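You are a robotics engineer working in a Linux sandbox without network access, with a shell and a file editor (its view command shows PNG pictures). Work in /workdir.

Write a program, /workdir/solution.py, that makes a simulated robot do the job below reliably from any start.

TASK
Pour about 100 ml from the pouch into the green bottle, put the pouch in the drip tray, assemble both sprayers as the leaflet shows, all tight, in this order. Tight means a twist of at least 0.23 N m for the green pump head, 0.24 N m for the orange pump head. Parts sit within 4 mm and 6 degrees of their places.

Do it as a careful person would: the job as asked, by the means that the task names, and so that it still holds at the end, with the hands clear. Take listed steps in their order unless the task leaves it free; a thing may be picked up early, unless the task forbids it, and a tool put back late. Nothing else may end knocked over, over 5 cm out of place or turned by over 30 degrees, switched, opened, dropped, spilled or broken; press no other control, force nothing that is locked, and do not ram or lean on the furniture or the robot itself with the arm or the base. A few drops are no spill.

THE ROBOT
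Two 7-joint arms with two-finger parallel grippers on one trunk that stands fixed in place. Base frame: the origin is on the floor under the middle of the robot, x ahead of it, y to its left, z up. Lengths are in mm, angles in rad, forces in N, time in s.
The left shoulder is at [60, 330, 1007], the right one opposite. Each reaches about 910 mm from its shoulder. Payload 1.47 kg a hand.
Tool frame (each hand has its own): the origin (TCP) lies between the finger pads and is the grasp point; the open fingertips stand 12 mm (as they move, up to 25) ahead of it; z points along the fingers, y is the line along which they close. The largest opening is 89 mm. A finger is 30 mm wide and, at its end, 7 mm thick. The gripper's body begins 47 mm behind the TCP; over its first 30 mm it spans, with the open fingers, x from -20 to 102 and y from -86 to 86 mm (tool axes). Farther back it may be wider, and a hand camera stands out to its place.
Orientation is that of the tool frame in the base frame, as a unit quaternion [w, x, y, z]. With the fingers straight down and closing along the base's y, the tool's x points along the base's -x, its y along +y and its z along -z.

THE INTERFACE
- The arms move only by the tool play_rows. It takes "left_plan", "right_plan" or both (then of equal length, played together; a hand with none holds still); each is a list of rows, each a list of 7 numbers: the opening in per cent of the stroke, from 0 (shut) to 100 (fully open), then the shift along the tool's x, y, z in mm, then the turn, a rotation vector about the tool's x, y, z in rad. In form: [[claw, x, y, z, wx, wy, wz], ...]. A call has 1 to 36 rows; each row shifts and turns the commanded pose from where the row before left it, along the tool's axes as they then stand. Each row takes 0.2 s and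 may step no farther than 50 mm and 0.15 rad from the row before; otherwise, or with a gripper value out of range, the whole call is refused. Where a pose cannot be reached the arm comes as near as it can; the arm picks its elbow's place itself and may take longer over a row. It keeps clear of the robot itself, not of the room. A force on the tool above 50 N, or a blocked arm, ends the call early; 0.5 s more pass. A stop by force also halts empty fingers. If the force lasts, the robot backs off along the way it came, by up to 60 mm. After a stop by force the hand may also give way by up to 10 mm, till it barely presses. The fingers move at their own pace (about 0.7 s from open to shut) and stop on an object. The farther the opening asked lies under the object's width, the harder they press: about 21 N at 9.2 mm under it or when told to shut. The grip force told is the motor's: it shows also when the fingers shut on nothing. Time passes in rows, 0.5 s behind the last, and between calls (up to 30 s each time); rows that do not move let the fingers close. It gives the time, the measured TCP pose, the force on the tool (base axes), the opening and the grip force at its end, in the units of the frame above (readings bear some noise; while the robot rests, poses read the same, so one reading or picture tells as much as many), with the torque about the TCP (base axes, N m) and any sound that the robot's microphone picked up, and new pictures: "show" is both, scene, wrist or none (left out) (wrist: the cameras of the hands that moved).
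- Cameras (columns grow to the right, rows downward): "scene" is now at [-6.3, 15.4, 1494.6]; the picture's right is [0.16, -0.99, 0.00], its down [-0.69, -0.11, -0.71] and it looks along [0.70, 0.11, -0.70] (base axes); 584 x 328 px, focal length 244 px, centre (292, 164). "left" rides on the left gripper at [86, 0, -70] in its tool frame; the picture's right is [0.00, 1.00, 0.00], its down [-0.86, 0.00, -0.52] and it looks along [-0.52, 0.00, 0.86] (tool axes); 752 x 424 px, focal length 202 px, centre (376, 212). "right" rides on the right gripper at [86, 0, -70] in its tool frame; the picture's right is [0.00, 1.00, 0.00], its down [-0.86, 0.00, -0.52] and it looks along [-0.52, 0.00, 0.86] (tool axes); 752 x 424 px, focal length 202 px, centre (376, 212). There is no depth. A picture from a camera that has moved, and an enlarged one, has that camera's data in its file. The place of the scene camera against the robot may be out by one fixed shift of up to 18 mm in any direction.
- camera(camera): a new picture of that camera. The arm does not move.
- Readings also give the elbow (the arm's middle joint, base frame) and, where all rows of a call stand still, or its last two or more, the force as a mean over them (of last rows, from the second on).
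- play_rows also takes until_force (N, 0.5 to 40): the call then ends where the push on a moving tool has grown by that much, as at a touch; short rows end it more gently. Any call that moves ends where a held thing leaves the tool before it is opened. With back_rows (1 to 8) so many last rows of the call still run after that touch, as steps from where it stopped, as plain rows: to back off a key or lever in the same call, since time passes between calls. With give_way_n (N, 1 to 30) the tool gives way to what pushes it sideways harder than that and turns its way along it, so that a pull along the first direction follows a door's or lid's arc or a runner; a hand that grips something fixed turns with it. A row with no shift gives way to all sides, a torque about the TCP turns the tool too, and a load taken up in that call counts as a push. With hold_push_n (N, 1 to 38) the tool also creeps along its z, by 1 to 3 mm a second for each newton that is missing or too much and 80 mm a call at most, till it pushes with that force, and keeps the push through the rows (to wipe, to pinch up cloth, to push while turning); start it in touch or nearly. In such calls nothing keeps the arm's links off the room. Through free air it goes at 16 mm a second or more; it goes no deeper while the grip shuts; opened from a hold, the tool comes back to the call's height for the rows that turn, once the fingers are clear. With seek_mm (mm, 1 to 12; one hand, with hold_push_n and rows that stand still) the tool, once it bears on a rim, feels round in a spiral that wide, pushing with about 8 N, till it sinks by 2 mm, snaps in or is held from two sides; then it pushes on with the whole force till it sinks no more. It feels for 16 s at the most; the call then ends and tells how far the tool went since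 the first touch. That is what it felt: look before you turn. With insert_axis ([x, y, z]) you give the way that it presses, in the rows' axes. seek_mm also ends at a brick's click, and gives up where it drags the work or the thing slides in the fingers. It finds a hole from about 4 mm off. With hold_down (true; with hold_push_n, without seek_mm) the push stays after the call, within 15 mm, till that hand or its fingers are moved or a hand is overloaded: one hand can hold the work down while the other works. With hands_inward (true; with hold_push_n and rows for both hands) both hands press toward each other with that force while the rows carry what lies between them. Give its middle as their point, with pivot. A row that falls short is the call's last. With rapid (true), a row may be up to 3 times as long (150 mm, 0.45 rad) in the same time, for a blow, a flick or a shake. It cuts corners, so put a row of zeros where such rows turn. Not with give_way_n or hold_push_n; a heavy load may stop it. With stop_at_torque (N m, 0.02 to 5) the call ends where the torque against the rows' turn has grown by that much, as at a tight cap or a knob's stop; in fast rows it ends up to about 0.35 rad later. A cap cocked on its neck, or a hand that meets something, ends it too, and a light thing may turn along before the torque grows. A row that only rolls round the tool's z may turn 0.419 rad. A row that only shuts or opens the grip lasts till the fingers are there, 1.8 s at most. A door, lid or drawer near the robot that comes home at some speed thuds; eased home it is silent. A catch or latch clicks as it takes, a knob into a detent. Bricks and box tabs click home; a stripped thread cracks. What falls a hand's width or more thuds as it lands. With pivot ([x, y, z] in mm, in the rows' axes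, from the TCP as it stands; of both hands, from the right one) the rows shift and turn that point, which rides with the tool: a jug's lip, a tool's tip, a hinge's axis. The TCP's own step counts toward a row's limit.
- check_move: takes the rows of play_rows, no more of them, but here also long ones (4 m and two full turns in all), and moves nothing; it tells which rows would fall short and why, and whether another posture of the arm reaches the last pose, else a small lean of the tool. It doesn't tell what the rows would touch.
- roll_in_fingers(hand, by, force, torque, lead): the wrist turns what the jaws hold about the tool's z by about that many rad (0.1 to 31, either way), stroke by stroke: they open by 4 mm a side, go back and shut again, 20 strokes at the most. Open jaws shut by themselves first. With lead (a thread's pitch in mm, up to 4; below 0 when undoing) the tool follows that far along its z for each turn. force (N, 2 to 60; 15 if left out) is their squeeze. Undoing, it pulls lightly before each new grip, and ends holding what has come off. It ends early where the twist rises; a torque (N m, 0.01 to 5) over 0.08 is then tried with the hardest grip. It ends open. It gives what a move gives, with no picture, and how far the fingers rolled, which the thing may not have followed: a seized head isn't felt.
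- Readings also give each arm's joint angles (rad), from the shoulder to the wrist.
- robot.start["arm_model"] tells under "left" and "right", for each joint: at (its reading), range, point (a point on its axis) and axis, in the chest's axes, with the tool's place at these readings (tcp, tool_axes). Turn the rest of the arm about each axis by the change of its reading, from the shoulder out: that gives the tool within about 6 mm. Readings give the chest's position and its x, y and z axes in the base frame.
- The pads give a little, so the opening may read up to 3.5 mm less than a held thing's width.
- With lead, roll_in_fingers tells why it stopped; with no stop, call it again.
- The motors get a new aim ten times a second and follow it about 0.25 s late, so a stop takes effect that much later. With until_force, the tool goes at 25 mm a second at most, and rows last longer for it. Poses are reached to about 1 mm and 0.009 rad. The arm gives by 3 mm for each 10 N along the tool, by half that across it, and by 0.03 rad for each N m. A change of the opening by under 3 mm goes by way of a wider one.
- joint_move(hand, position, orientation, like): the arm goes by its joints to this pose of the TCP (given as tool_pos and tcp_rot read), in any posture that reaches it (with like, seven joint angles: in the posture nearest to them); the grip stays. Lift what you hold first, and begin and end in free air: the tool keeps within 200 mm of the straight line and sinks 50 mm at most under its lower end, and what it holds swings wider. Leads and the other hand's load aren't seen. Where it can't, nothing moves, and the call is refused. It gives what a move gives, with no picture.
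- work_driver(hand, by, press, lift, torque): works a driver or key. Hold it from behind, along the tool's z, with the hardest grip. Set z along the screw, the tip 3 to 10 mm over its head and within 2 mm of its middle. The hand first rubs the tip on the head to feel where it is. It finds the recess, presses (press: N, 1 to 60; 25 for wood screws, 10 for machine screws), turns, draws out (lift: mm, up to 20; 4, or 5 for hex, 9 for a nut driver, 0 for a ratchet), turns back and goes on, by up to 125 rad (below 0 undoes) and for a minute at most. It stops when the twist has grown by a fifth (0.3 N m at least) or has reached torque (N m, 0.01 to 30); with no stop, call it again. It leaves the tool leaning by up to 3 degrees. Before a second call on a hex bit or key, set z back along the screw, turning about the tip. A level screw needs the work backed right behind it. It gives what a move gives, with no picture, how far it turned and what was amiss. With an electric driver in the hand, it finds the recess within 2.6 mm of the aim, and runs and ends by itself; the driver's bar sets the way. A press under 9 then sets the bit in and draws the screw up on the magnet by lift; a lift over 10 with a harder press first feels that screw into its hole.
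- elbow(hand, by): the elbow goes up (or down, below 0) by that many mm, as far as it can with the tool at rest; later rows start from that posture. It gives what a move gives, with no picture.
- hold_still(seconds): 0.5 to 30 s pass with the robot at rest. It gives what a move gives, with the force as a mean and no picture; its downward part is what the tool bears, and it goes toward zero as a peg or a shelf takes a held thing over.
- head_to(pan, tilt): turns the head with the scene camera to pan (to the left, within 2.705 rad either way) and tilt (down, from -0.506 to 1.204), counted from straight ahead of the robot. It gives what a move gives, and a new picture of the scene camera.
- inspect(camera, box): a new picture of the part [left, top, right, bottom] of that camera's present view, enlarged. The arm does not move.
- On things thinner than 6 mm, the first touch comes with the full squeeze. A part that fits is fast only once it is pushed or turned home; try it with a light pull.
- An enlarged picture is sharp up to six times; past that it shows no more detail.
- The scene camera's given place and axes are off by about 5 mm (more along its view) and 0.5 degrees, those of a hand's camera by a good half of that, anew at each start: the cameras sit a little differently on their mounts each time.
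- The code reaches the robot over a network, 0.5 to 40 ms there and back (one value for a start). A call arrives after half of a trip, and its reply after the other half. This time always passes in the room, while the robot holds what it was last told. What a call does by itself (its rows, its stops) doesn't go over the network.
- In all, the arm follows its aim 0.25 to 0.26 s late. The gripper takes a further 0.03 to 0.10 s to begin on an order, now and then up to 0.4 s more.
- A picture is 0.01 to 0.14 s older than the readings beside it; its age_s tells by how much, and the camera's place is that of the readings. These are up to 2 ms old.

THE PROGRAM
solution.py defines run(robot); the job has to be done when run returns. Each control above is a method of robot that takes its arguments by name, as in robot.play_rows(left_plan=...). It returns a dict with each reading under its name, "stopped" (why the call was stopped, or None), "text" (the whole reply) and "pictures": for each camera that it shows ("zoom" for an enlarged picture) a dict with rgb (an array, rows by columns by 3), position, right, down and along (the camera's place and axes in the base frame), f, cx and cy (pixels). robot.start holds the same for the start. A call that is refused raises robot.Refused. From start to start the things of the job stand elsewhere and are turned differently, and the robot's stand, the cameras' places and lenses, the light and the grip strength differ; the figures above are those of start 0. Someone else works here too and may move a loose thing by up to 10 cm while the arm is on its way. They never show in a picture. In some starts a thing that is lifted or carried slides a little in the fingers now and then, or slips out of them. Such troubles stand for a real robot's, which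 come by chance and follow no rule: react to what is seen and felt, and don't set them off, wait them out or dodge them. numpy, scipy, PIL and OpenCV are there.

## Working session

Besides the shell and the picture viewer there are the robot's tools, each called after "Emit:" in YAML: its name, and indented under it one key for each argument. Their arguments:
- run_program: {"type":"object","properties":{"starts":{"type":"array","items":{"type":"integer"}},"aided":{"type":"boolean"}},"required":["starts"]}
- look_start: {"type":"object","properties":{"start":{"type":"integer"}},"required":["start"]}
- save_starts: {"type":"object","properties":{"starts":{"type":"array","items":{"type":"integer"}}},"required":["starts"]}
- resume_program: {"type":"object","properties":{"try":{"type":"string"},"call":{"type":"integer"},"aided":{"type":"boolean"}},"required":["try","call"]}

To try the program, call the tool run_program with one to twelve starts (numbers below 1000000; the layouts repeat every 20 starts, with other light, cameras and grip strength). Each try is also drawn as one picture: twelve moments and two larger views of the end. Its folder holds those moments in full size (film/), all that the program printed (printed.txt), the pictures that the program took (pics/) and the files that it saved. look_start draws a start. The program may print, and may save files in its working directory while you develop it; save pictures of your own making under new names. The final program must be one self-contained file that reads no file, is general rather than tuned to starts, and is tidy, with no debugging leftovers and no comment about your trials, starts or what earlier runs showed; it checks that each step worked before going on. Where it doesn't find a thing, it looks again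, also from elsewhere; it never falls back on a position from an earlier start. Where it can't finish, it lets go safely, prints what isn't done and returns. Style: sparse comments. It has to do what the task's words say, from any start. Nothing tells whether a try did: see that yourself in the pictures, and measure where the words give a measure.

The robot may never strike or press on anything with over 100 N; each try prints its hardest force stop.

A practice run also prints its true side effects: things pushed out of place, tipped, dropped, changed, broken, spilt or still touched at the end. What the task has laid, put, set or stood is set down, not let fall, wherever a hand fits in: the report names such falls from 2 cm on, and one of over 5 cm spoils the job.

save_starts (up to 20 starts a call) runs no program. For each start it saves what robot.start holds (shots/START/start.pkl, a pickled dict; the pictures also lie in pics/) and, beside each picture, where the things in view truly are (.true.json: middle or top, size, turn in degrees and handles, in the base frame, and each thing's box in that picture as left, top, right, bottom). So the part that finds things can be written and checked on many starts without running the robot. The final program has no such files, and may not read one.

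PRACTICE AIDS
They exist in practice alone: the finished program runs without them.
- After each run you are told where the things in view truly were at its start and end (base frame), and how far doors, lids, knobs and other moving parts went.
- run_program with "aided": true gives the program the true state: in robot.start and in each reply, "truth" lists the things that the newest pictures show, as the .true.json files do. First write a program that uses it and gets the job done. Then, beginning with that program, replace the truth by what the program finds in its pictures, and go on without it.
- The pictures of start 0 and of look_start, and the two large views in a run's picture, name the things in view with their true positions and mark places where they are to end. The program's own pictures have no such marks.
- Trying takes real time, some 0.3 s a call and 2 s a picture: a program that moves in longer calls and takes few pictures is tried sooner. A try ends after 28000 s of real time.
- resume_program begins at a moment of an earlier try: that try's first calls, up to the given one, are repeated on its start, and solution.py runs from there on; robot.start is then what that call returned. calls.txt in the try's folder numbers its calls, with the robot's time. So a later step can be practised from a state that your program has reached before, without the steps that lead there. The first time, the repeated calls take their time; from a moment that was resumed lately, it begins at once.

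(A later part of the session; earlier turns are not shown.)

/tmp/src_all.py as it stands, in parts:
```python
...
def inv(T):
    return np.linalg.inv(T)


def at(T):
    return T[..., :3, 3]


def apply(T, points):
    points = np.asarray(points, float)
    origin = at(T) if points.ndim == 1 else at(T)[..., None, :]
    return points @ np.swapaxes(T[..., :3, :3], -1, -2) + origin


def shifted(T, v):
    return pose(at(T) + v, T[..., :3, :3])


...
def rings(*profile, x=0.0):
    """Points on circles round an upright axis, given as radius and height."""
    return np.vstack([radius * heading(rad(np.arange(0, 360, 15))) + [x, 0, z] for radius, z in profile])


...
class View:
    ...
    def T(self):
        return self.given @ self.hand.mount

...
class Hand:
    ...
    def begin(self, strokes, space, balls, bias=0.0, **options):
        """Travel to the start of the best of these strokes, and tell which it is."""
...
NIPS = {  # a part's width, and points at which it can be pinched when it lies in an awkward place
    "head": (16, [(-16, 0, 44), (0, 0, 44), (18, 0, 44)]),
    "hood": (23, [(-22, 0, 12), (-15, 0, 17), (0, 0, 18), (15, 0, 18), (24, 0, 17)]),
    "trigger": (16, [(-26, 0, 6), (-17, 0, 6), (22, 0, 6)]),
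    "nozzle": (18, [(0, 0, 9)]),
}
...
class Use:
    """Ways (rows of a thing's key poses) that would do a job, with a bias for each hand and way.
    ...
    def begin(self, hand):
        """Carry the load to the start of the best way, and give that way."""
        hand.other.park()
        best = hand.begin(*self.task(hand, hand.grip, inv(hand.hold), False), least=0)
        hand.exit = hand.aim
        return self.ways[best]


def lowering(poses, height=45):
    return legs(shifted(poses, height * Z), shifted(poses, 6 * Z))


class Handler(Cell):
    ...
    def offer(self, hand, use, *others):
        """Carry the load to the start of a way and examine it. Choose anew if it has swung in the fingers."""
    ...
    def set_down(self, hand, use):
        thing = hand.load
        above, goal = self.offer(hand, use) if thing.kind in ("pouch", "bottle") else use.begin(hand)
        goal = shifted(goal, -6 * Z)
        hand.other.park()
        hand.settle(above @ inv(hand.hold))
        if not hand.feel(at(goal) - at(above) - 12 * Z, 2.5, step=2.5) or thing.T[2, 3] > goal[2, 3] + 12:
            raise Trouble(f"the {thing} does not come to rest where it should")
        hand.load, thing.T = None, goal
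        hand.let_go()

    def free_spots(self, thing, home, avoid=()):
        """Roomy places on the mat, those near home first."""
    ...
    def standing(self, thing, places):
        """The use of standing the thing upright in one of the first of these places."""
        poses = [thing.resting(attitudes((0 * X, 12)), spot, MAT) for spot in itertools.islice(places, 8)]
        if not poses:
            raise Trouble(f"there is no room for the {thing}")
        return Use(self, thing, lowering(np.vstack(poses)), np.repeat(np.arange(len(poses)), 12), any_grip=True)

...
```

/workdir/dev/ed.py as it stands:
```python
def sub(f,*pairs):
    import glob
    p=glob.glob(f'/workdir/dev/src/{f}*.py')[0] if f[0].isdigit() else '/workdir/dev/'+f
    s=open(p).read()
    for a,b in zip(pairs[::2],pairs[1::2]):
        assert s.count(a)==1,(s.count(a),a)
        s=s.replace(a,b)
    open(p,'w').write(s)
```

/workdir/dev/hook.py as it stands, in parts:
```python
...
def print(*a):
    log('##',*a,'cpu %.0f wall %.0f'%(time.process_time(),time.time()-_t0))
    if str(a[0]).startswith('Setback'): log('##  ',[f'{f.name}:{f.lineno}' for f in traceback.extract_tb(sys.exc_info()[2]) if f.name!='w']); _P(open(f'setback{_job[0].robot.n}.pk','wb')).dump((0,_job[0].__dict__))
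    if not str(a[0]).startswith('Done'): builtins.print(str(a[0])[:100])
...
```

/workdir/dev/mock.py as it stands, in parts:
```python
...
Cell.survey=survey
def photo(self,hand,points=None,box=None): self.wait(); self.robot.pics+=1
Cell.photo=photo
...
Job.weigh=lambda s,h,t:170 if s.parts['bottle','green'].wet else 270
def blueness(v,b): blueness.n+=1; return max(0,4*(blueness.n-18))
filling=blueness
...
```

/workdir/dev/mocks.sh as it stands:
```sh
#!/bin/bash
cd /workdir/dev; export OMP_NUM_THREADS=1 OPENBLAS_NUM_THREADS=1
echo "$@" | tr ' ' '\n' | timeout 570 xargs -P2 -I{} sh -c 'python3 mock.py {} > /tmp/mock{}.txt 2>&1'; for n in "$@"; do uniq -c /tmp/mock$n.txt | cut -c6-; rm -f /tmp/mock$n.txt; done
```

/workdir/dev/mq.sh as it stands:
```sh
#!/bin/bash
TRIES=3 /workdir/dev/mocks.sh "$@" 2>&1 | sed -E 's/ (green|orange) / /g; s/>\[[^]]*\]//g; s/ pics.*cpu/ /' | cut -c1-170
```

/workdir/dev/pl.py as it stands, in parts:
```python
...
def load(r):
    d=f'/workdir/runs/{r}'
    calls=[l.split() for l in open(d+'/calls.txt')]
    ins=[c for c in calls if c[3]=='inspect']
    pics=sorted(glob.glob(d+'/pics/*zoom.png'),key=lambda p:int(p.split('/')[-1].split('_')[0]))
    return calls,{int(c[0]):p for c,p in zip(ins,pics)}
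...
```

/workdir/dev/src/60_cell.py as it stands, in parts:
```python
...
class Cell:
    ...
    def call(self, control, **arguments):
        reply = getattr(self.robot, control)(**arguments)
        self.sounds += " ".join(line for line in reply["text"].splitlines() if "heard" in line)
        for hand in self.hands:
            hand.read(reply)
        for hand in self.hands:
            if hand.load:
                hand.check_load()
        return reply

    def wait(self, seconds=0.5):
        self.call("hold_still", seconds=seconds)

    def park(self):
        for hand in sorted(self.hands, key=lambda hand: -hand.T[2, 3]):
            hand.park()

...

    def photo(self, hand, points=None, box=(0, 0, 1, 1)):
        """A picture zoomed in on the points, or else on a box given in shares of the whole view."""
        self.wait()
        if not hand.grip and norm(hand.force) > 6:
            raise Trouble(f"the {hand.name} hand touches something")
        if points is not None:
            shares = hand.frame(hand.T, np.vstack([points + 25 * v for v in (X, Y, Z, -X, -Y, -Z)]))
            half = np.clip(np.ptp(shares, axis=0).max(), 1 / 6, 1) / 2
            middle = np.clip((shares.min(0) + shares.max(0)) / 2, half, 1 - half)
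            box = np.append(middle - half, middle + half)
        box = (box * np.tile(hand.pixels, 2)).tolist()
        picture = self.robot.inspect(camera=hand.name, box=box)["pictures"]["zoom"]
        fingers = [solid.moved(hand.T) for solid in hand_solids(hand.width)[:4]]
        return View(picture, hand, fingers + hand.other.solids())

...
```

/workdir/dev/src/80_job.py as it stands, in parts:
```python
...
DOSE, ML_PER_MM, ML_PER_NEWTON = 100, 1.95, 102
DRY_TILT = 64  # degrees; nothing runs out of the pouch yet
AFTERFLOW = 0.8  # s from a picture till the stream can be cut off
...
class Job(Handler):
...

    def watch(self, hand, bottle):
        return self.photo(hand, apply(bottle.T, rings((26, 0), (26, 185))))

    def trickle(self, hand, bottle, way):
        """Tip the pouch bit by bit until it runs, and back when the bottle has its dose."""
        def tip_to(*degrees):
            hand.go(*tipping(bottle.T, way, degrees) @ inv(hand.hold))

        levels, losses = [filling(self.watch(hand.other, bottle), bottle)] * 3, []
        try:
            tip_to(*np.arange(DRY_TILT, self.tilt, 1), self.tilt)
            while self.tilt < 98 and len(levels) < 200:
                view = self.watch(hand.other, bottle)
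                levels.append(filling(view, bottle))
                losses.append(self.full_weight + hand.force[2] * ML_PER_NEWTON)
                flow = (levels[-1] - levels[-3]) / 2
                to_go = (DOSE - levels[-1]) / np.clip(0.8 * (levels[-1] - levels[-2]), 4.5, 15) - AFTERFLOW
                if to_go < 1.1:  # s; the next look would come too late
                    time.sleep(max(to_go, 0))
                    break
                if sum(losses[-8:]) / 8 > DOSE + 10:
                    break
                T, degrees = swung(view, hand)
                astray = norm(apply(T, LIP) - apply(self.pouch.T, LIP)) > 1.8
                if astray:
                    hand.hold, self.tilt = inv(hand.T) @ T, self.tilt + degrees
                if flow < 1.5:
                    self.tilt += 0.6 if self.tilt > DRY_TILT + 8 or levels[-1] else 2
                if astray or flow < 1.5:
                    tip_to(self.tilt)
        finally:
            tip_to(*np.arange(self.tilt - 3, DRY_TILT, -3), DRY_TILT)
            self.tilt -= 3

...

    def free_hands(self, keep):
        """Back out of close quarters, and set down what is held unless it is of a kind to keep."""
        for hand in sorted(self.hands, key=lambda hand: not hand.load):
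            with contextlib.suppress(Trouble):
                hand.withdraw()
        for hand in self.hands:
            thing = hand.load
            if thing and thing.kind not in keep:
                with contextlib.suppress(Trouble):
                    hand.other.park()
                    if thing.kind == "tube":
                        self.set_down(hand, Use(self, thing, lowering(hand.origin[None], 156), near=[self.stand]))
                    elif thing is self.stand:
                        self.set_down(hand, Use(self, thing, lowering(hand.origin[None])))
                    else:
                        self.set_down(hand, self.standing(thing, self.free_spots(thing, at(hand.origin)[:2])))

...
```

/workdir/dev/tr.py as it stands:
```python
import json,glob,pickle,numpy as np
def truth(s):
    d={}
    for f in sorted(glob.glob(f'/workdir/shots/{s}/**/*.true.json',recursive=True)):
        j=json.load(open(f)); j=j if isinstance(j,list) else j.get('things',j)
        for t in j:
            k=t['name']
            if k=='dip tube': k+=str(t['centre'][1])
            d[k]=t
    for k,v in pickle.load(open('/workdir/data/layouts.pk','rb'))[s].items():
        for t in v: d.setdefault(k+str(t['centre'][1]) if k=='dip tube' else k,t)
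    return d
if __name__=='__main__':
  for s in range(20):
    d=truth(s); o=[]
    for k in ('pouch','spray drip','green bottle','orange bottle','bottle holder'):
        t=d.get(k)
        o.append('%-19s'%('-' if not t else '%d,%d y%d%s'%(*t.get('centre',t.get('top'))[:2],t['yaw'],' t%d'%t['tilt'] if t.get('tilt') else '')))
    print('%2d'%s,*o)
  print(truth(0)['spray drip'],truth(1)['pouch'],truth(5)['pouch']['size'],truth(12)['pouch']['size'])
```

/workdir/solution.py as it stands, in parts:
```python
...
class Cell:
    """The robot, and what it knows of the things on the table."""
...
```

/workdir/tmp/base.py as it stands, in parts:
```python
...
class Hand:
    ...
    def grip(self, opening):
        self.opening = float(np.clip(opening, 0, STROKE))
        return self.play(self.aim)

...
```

View /workdir/runs/063_start140/film.png

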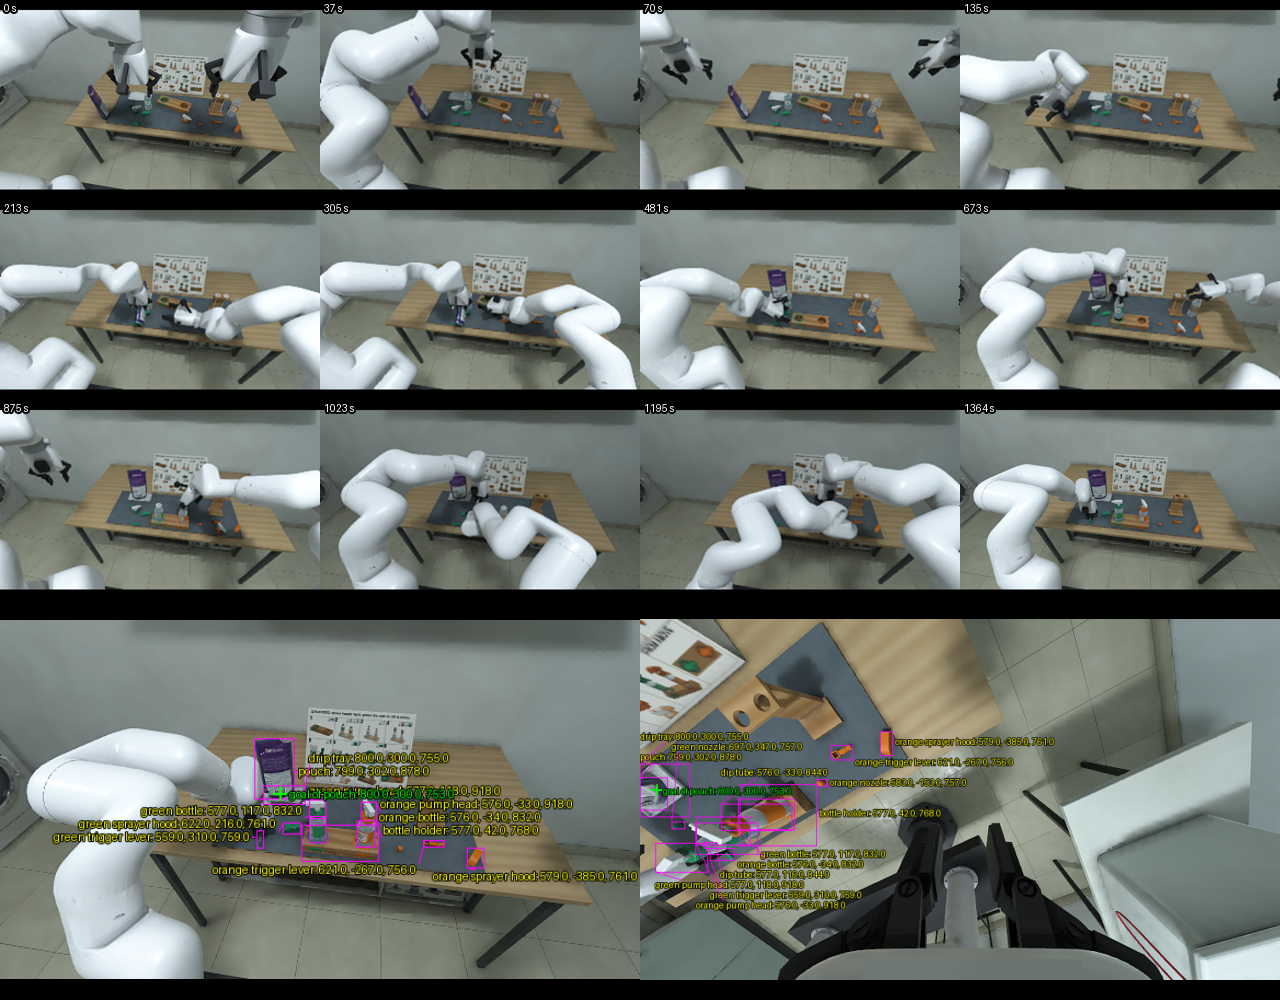

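```bash
cd /workdir/dev; python3 - <<'E'
from ed import sub
sub('70','''        above, goal = self.offer(hand, use) if thing.kind in ("pouch", "bottle") else use.begin(hand)
        goal = shifted(goal, -6 * Z)
''','''        tall = thing.kind in ("pouch", "bottle")
        above, goal = self.offer(hand, use) if tall else use.begin(hand)
        goal = shifted(goal, -6 * Z)
        highest = goal[2, 3] + (12 if tall else 12 + 12 * self.setbacks)  # a part may hang askew
''','thing.T[2, 3] > goal[2, 3] + 12:','thing.T[2, 3] > highest:')
sub('80','''        for hand in self.hands:
            thing = hand.load
            if thing and thing.kind not in keep:
                with contextlib.suppress(Trouble):
                    hand.other.park()
                    if thing.kind == "tube":
                        self.set_down(hand, Use(self, thing, lowering(hand.origin[None], 156), near=[self.stand]))
                    elif thing is self.stand:
                        self.set_down(hand, Use(self, thing, lowering(hand.origin[None])))
                    else:
                        self.set_down(hand, self.standing(thing, self.free_spots(thing, at(hand.origin)[:2])))
''','''        for hand in self.hands:
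            if hand.load and hand.load.kind not in keep:
                with contextlib.suppress(Trouble):
                    self.unload(hand)
''','''    def free_hands(self, keep):
''','''    def unload(self, hand):
        thing = hand.load
        hand.other.park()
        if thing.kind == "tube":
            use = Use(self, thing, lowering(hand.origin[None], 156), near=[self.stand])
        elif thing is self.stand:
            use = Use(self, thing, lowering(hand.origin[None]))
        else:
            use = self.standing(thing, self.free_spots(thing, at(hand.origin)[:2]))
        try:
            self.set_down(hand, use)
        except NoWay:
            if not hand.load or thing.kind not in NIPS:
                raise
            hand.hold = inv(hand.grip.T)  # it sits too deep or askew, so the fingers may touch down first
            self.set_down(hand, use)

    def free_hands(self, keep):
''','''    def watch(self, hand, bottle):
        return self.photo(hand, apply(bottle.T, rings((26, 0), (26, 185))))
''','''    def watch(self, hand, bottle, hasty=False):
        return self.photo(hand, apply(bottle.T, rings((26, 0), (26, 185))), hasty=hasty)
''','''        levels, losses = [filling(self.watch(hand.other, bottle), bottle)] * 3, []
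''','''        levels, losses, hasty = [filling(self.watch(hand.other, bottle), bottle)] * 3, [], False
''','''                view = self.watch(hand.other, bottle)
                levels.append(filling(view, bottle))
                losses.append(self.full_weight + hand.force[2] * ML_PER_NEWTON)
                flow = (levels[-1] - levels[-3]) / 2
                to_go = (DOSE - levels[-1]) / np.clip(0.8 * (levels[-1] - levels[-2]), 4.5, 15) - AFTERFLOW
''','''                view = self.watch(hand.other, bottle, hasty)
                levels.append(filling(view, bottle))
                if not hasty:
                    losses.append(self.full_weight + hand.force[2] * ML_PER_NEWTON)
                flow = np.clip((1.3 if hasty else 0.8) * (levels[-1] - levels[-2]), 4.5, 16)
                to_go = (DOSE - levels[-1]) / flow - AFTERFLOW
''','''                if flow < 1.5:
                    self.tilt += 0.6 if self.tilt > DRY_TILT + 8 or levels[-1] else 2
                if astray or flow < 1.5:
                    tip_to(self.tilt)
''','''                stalled = levels[-1] - levels[-3] < 3 and not hasty
                if stalled:
                    self.tilt += 0.6 if self.tilt > DRY_TILT + 8 or levels[-1] else 2
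                if astray or stalled:
                    tip_to(self.tilt)
                hasty = stalled and levels[-1] > 55  # the stream starts again with a gush
''')
sub('60','''    def photo(self, hand, points=None, box=(0, 0, 1, 1)):
        """A picture zoomed in on the points, or else on a box given in shares of the whole view."""
        self.wait()
''','''    def photo(self, hand, points=None, box=(0, 0, 1, 1), hasty=False):
        """A picture zoomed in on the points, or else on a box given in shares of the whole view."""
        if hasty:
            time.sleep(0.4)
        else:
            self.wait()
''')
sub('mock.py','points=None,box=None)','points=None,box=None,hasty=False)','return max(0,4*(blueness.n-18))','return max(0,min(4*(blueness.n-18),64),4*(blueness.n-26))')
E
cd ../runs; for d in 04[6-9]* 05* 06*; do echo "${d:0:3} $(stat -c %z $d | cut -c12-16) $(wc -l < $d/calls.txt 2>/dev/null)"; done 2>/dev/null | awk '{k=$1" "$2; n[k]++; s[k]+=$3} END{for(k in n) print k,n[k],s[k]}' | sort | tr '\n' ';'; cd ../dev; ./mq.sh 8 3
```

```text
046 19:54 1 150;046 19:55 1 175;046 20:02 1 267;046 20:08 1 493;046 20:14 1 522;046 20:15 1 502;047 20:46 1 109;047 21:04 1 423;047 21:08 1 585;047 21:10 1 557;047 21:12 1 661;047 21:17 1 711;047 21:18 1 783;047 21:22 1 882;048 21:37 1 5;048 21:39 3 227;048 21:40 6 497;048 21:41 2 169;049 22:55 1 877;050 00:05 2 2084;050 00:06 1 1229;050 23:28 1 312;050 23:44 1 617;050 23:52 1 803;050 23:53 1 845;050 23:55 2 1763;050 23:57 1 920;050 23:58 2 1911;051 00:14 1 194;052 00:50 1 184;052 01:03 1 369;052 01:42 1 1472;052 01:43 1 1433;052 01:47 1 1405;052 01:50 1 1764;052 01:54 1 1799;052 01:56 1 1551;052 02:01 2 4052;052 02:05 2 4016;053 02:18 1 28;054 04:06 2 2219;054 04:09 2 2560;054 04:12 1 1460;054 04:19 1 1533;054 04:20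 2 3163;054 04:21 1 1657;054 04:22 1 1618;054 04:30 1 1967;054 04:31 1 2126;055 04:37 1 7;056 04:42 1 86;056 04:44 1 149;057 04:52 1 195;058 05:54 1 301;058 06:12 1 1316;058 06:14 1 1343;058 06:16 1 1379;058 06:21 1 1541;058 06:23 1 1573;058 06:26 1 1369;058 06:28 1 1632;058 06:30 1 1669;058 06:33 2 2951;058 06:49 1 2087;059 07:08 2 611;059 07:11 1 381;059 07:19 1 398;060 07:28 1 150;061 07:35 1 137;062 09:04 2 2815;062 09:06 1 1369;062 09:07 2 2738;062 09:08 1 1433;062 09:09 2 2895;062 09:10 1 1523;062 09:16 1 1645;062 09:19 1 1896;062 09:27 1 1973;063 10:20 1 495;063 10:54 1 891;063 11:05 1 1292;063 11:12 1 1334;063 11:16 1 1354;063 11:18 1 1340;063 11:20 1 1498;063 11:21 1 1534;063 11:22 1 1531;063 11:24 1 1585;063 11:39 1 1880;063 11:42 1 1375; 1 == 8: calls 963 t 1740  42 head bottle Pl1 pouch bottle holder
 1 == 3: calls 988 t 1794  54 trigger Pl1 pouch head nozzle holder head trigger
```

```bash
cd /workdir; cat dev/src/*.py > /tmp/final.py; cp /tmp/final.py solution.py; cat >> solution.py <<'E'


class OutOfTime(Exception):
    pass


_run, _call = run, Cell.call


def run(robot):
    deadline = time.time() + 58 * 60

    def call(self, control, **arguments):
        if time.time() > deadline:
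            raise OutOfTime
        return _call(self, control, **arguments)

    Cell.call = call
    try:
        _run(robot)
    except OutOfTime:
        print("CUT OFF by the practice time guard; job not finished.")
E
python3 -c "import solution"
```

```text
(no output)
```

Emit:
run_program:
  starts: [160,163,168]

```text
start 160: the program ran to its end; ended at 1597 s after 1032 calls; force stops 0; side effects: none; picture: runs/064_start160/film.png
truly, at the start (base frame, mm): pouch middle [588.0, 520.0, 869.0], turned 25.0 degrees; green bottle middle [690.0, 210.0, 824.0], turned -90.0 degrees; spray drip top [800.0, 300.0, 753.0], turned -90.0 degrees; bottle holder middle [735.0, 27.0, 768.0], turned -106.0 degrees; dip tube middle [710.0, -244.0, 848.0], turned -90.0 degrees; orange bottle middle [706.0, -376.0, 824.0], turned -141.0 degrees; dip tube middle [710.0, -296.0, 848.0], turned -90.0 degrees; green pump head middle [641.0, 292.0, 775.0], turned -62.0 degrees; green trigger lever middle [531.0, 266.0, 756.0], turned 94.0 degrees; green nozzle middle [697.0, 347.0, 757.0], turned -148.0 degrees; green sprayer hood middle [626.0, 217.0, 761.0], turned -68.0 degrees; orange pump head middle [606.0, -59.0, 775.0], turned -122.0 degrees; orange trigger lever middle [621.0, -267.0, 756.0], turned -94.0 degrees; orange nozzle middle [583.0, -153.0, 757.0], turned -100.0 degrees; orange sprayer hood middle [579.0, -385.0, 761.0], turned -35.0 degrees
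truly, at the end (base frame, mm): pouch middle [801.0, 300.0, 878.0], turned -80.0 degrees; green bottle middle [578.0, 96.0, 832.0], turned 86.0 degrees; spray drip top [800.0, 300.0, 753.0], turned -90.0 degrees; bottle holder middle [576.0, 22.0, 768.0], turned -90.0 degrees; dip tube middle [577.0, 96.0, 844.0], turned 146.0 degrees; orange bottle middle [577.0, -52.0, 832.0], turned 84.0 degrees; dip tube middle [577.0, -53.0, 844.0], turned 163.0 degrees; green pump head middle [578.0, 96.0, 918.0], turned -18.0 degrees; green trigger lever middle [607.0, 87.0, 914.0], turned -114.0 degrees; green nozzle middle [618.0, 83.0, 936.0], turned 72.0 degrees; green sprayer hood middle [570.0, 99.0, 937.0], turned -18.0 degrees; orange pump head middle [577.0, -53.0, 918.0], turned -110.0 degrees; orange trigger lever middle [681.0, -128.0, 756.0], turned -180.0 degrees; orange nozzle middle [583.0, -153.0, 757.0], turned -100.0 degrees; orange sprayer hood middle [579.0, -385.0, 761.0], turned -35.0 degrees; tube stand middle [710.0, -270.0, 830.0], turned -90.0 degrees
Poured 100 ml by the level and 102 ml by the weight.
Done: pour into the green bottle.
Done: put the pouch in the drip tray.
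Done: set out the holder.
Done: fit the green sprayer's bottle.
Done: fit the orange sprayer's bottle.
Done: fit the green sprayer's tube.
Done: fit the orange sprayer's tube.
Done: fit the green sprayer's head.
Done: fit the orange sprayer's head.
Done: fit the green trigger.
Done: fit the green nozzle.
Done: fit the green hood.
CUT OFF by the practice time guard; job not finished.

start 163: the program ran to its end; ended at 1676 s after 1072 calls; force stops 0; side effects: spray orange trigger is still touched; picture: runs/064_start163/film.png
truly, at the start (base frame, mm): pouch middle [700.0, 364.0, 874.0], turned -82.0 degrees; green bottle middle [575.0, 358.0, 824.0], turned 174.0 degrees; spray drip top [815.0, 302.0, 753.0], turned -91.0 degrees; bottle holder middle [702.0, 33.0, 768.0], turned -91.0 degrees; dip tube middle [718.0, -241.0, 848.0], turned -91.0 degrees; orange bottle middle [669.0, -166.0, 824.0], turned 125.0 degrees; dip tube middle [717.0, -293.0, 848.0], turned -91.0 degrees; green pump head middle [567.0, 208.0, 775.0], turned 45.0 degrees; green trigger lever middle [813.0, 120.0, 756.0], turned 156.0 degrees; green nozzle middle [638.0, 352.0, 757.0], turned 25.0 degrees; green sprayer hood middle [514.0, 108.0, 758.0], turned 25.0 degrees; orange pump head middle [563.0, 30.0, 775.0], turned -73.0 degrees; orange trigger lever middle [796.0, 33.0, 756.0], turned 43.0 degrees; orange nozzle middle [574.0, -25.0, 757.0], turned -105.0 degrees; orange sprayer hood middle [537.0, -379.0, 761.0], turned 62.0 degrees
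truly, at the end (base frame, mm): pouch middle [817.0, 297.0, 878.0], turned -64.0 degrees; green bottle middle [627.0, 48.0, 832.0], turned -30.0 degrees; spray drip top [815.0, 302.0, 753.0], turned -91.0 degrees; bottle holder middle [607.0, -23.0, 768.0], turned -105.0 degrees; dip tube middle [588.0, -97.0, 844.0], turned -82.0 degrees; orange bottle middle [588.0, -97.0, 832.0], turned 134.0 degrees; dip tube middle [626.0, 48.0, 844.0], turned 101.0 degrees; green pump head middle [628.0, 48.0, 918.0], turned -38.0 degrees; green trigger lever middle [651.0, 29.0, 914.0], turned -128.0 degrees; green nozzle middle [661.0, 22.0, 936.0], turned -125.0 degrees; green sprayer hood middle [621.0, 53.0, 937.0], turned -37.0 degrees; orange pump head middle [587.0, -97.0, 918.0], turned -171.0 degrees; orange trigger lever middle [512.0, 52.0, 893.0], turned 133.0 degrees; orange nozzle middle [569.0, -265.0, 757.0], turned -137.0 degrees; orange sprayer hood middle [537.0, -379.0, 761.0], turned 62.0 degrees; sprayer board middle [702.0, 33.0, 744.0], turned -91.0 degrees
Poured 98 ml by the level and 105 ml by the weight.
Done: pour into the green bottle.
Done: put the pouch in the drip tray.
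Done: set out the holder.
Done: fit the green sprayer's bottle.
Done: fit the orange sprayer's bottle.
Done: fit the green sprayer's tube.
Done: fit the orange sprayer's tube.
Done: fit the green sprayer's head.
Done: fit the orange sprayer's head.
Done: fit the green trigger.
Done: fit the green nozzle.
Done: fit the green hood.
CUT OFF by the practice time guard; job not finished.

start 168: the program ran to its end; ended at 1634 s after 1060 calls; force stops 0; side effects: spray orange trigger on the floor; picture: runs/064_start168/film.png
truly, at the start (base frame, mm): pouch middle [675.0, 318.0, 874.0], turned -79.0 degrees; green bottle middle [730.0, -3.0, 824.0], turned 82.0 degrees; spray drip top [800.0, 200.0, 753.0], turned -90.0 degrees; bottle holder middle [685.0, -158.0, 768.0], turned -1.0 degrees; dip tube middle [710.0, -344.0, 848.0], turned -90.0 degrees; orange bottle middle [794.0, -283.0, 824.0], turned 70.0 degrees; dip tube middle [710.0, -396.0, 848.0], turned -90.0 degrees; green pump head middle [697.0, 192.0, 775.0], turned 95.0 degrees; green trigger lever middle [529.0, 268.0, 756.0], turned 175.0 degrees; green nozzle middle [640.0, 128.0, 757.0], turned 169.0 degrees; green sprayer hood middle [524.0, 356.0, 761.0], turned -134.0 degrees; orange pump head middle [594.0, -319.0, 775.0], turned 158.0 degrees; orange trigger lever middle [492.0, -169.0, 747.0], turned 92.0 degrees; orange nozzle middle [509.0, -233.0, 748.0], turned 77.0 degrees; orange sprayer hood middle [578.0, -248.0, 761.0], turned -22.0 degrees
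truly, at the end (base frame, mm): pouch middle [799.0, 200.0, 878.0], turned -80.0 degrees; green bottle middle [592.0, 32.0, 832.0], turned -82.0 degrees; spray drip top [800.0, 200.0, 753.0], turned -90.0 degrees; bottle holder middle [592.0, -42.0, 768.0], turned -90.0 degrees; dip tube middle [594.0, -118.0, 844.0], turned 122.0 degrees; orange bottle middle [593.0, -117.0, 832.0], turned -32.0 degrees; dip tube middle [592.0, 32.0, 844.0], turned 139.0 degrees; green pump head middle [591.0, 32.0, 918.0], turned 144.0 degrees; green trigger lever middle [567.0, 50.0, 914.0], turned 53.0 degrees; green nozzle middle [557.0, 57.0, 936.0], turned -130.0 degrees; green sprayer hood middle [598.0, 28.0, 937.0], turned 144.0 degrees; orange pump head middle [593.0, -117.0, 918.0], turned 179.0 degrees; orange trigger lever middle [395.0, -245.0, 7.0], turned 77.0 degrees; orange nozzle middle [509.0, -234.0, 748.0], turned 79.0 degrees; orange sprayer hood middle [578.0, -248.0, 761.0], turned -22.0 degrees; drip tray middle [800.0, 200.0, 755.0], turned -90.0 degrees
Poured 98 ml by the level and 93 ml by the weight.
Done: pour into the green bottle.
Done: put the pouch in the drip tray.
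Done: set out the holder.
Done: fit the green sprayer's bottle.
Done: fit the orange sprayer's bottle.
Done: fit the green sprayer's tube.
Done: fit the orange sprayer's tube.
Done: fit the green sprayer's head.
Done: fit the orange sprayer's head.
Done: fit the green trigger.
Done: fit the green nozzle.
Done: fit the green hood.
Setback: the fingers missed the orange trigger.
CUT OFF by the practice time guard; job not finished.
```

```bash
cd /workdir; cp /tmp/final.py solution.py; python3 -c "import solution; print('ok')"; tail -12 solution.py
```

```text
ok


def run(robot):
    job = Job(robot)
    steps = list(job.steps())
    while steps and job.attempt(*steps[0][1:]):
        print(f"Done: {steps.pop(0)[0]}.")
    if steps:
        with contextlib.suppress(Trouble, robot.Refused):
            job.free_hands(keep=())
            job.park()
        print(f"Not done: {', '.join(name for name, *_ in steps)}.")
```

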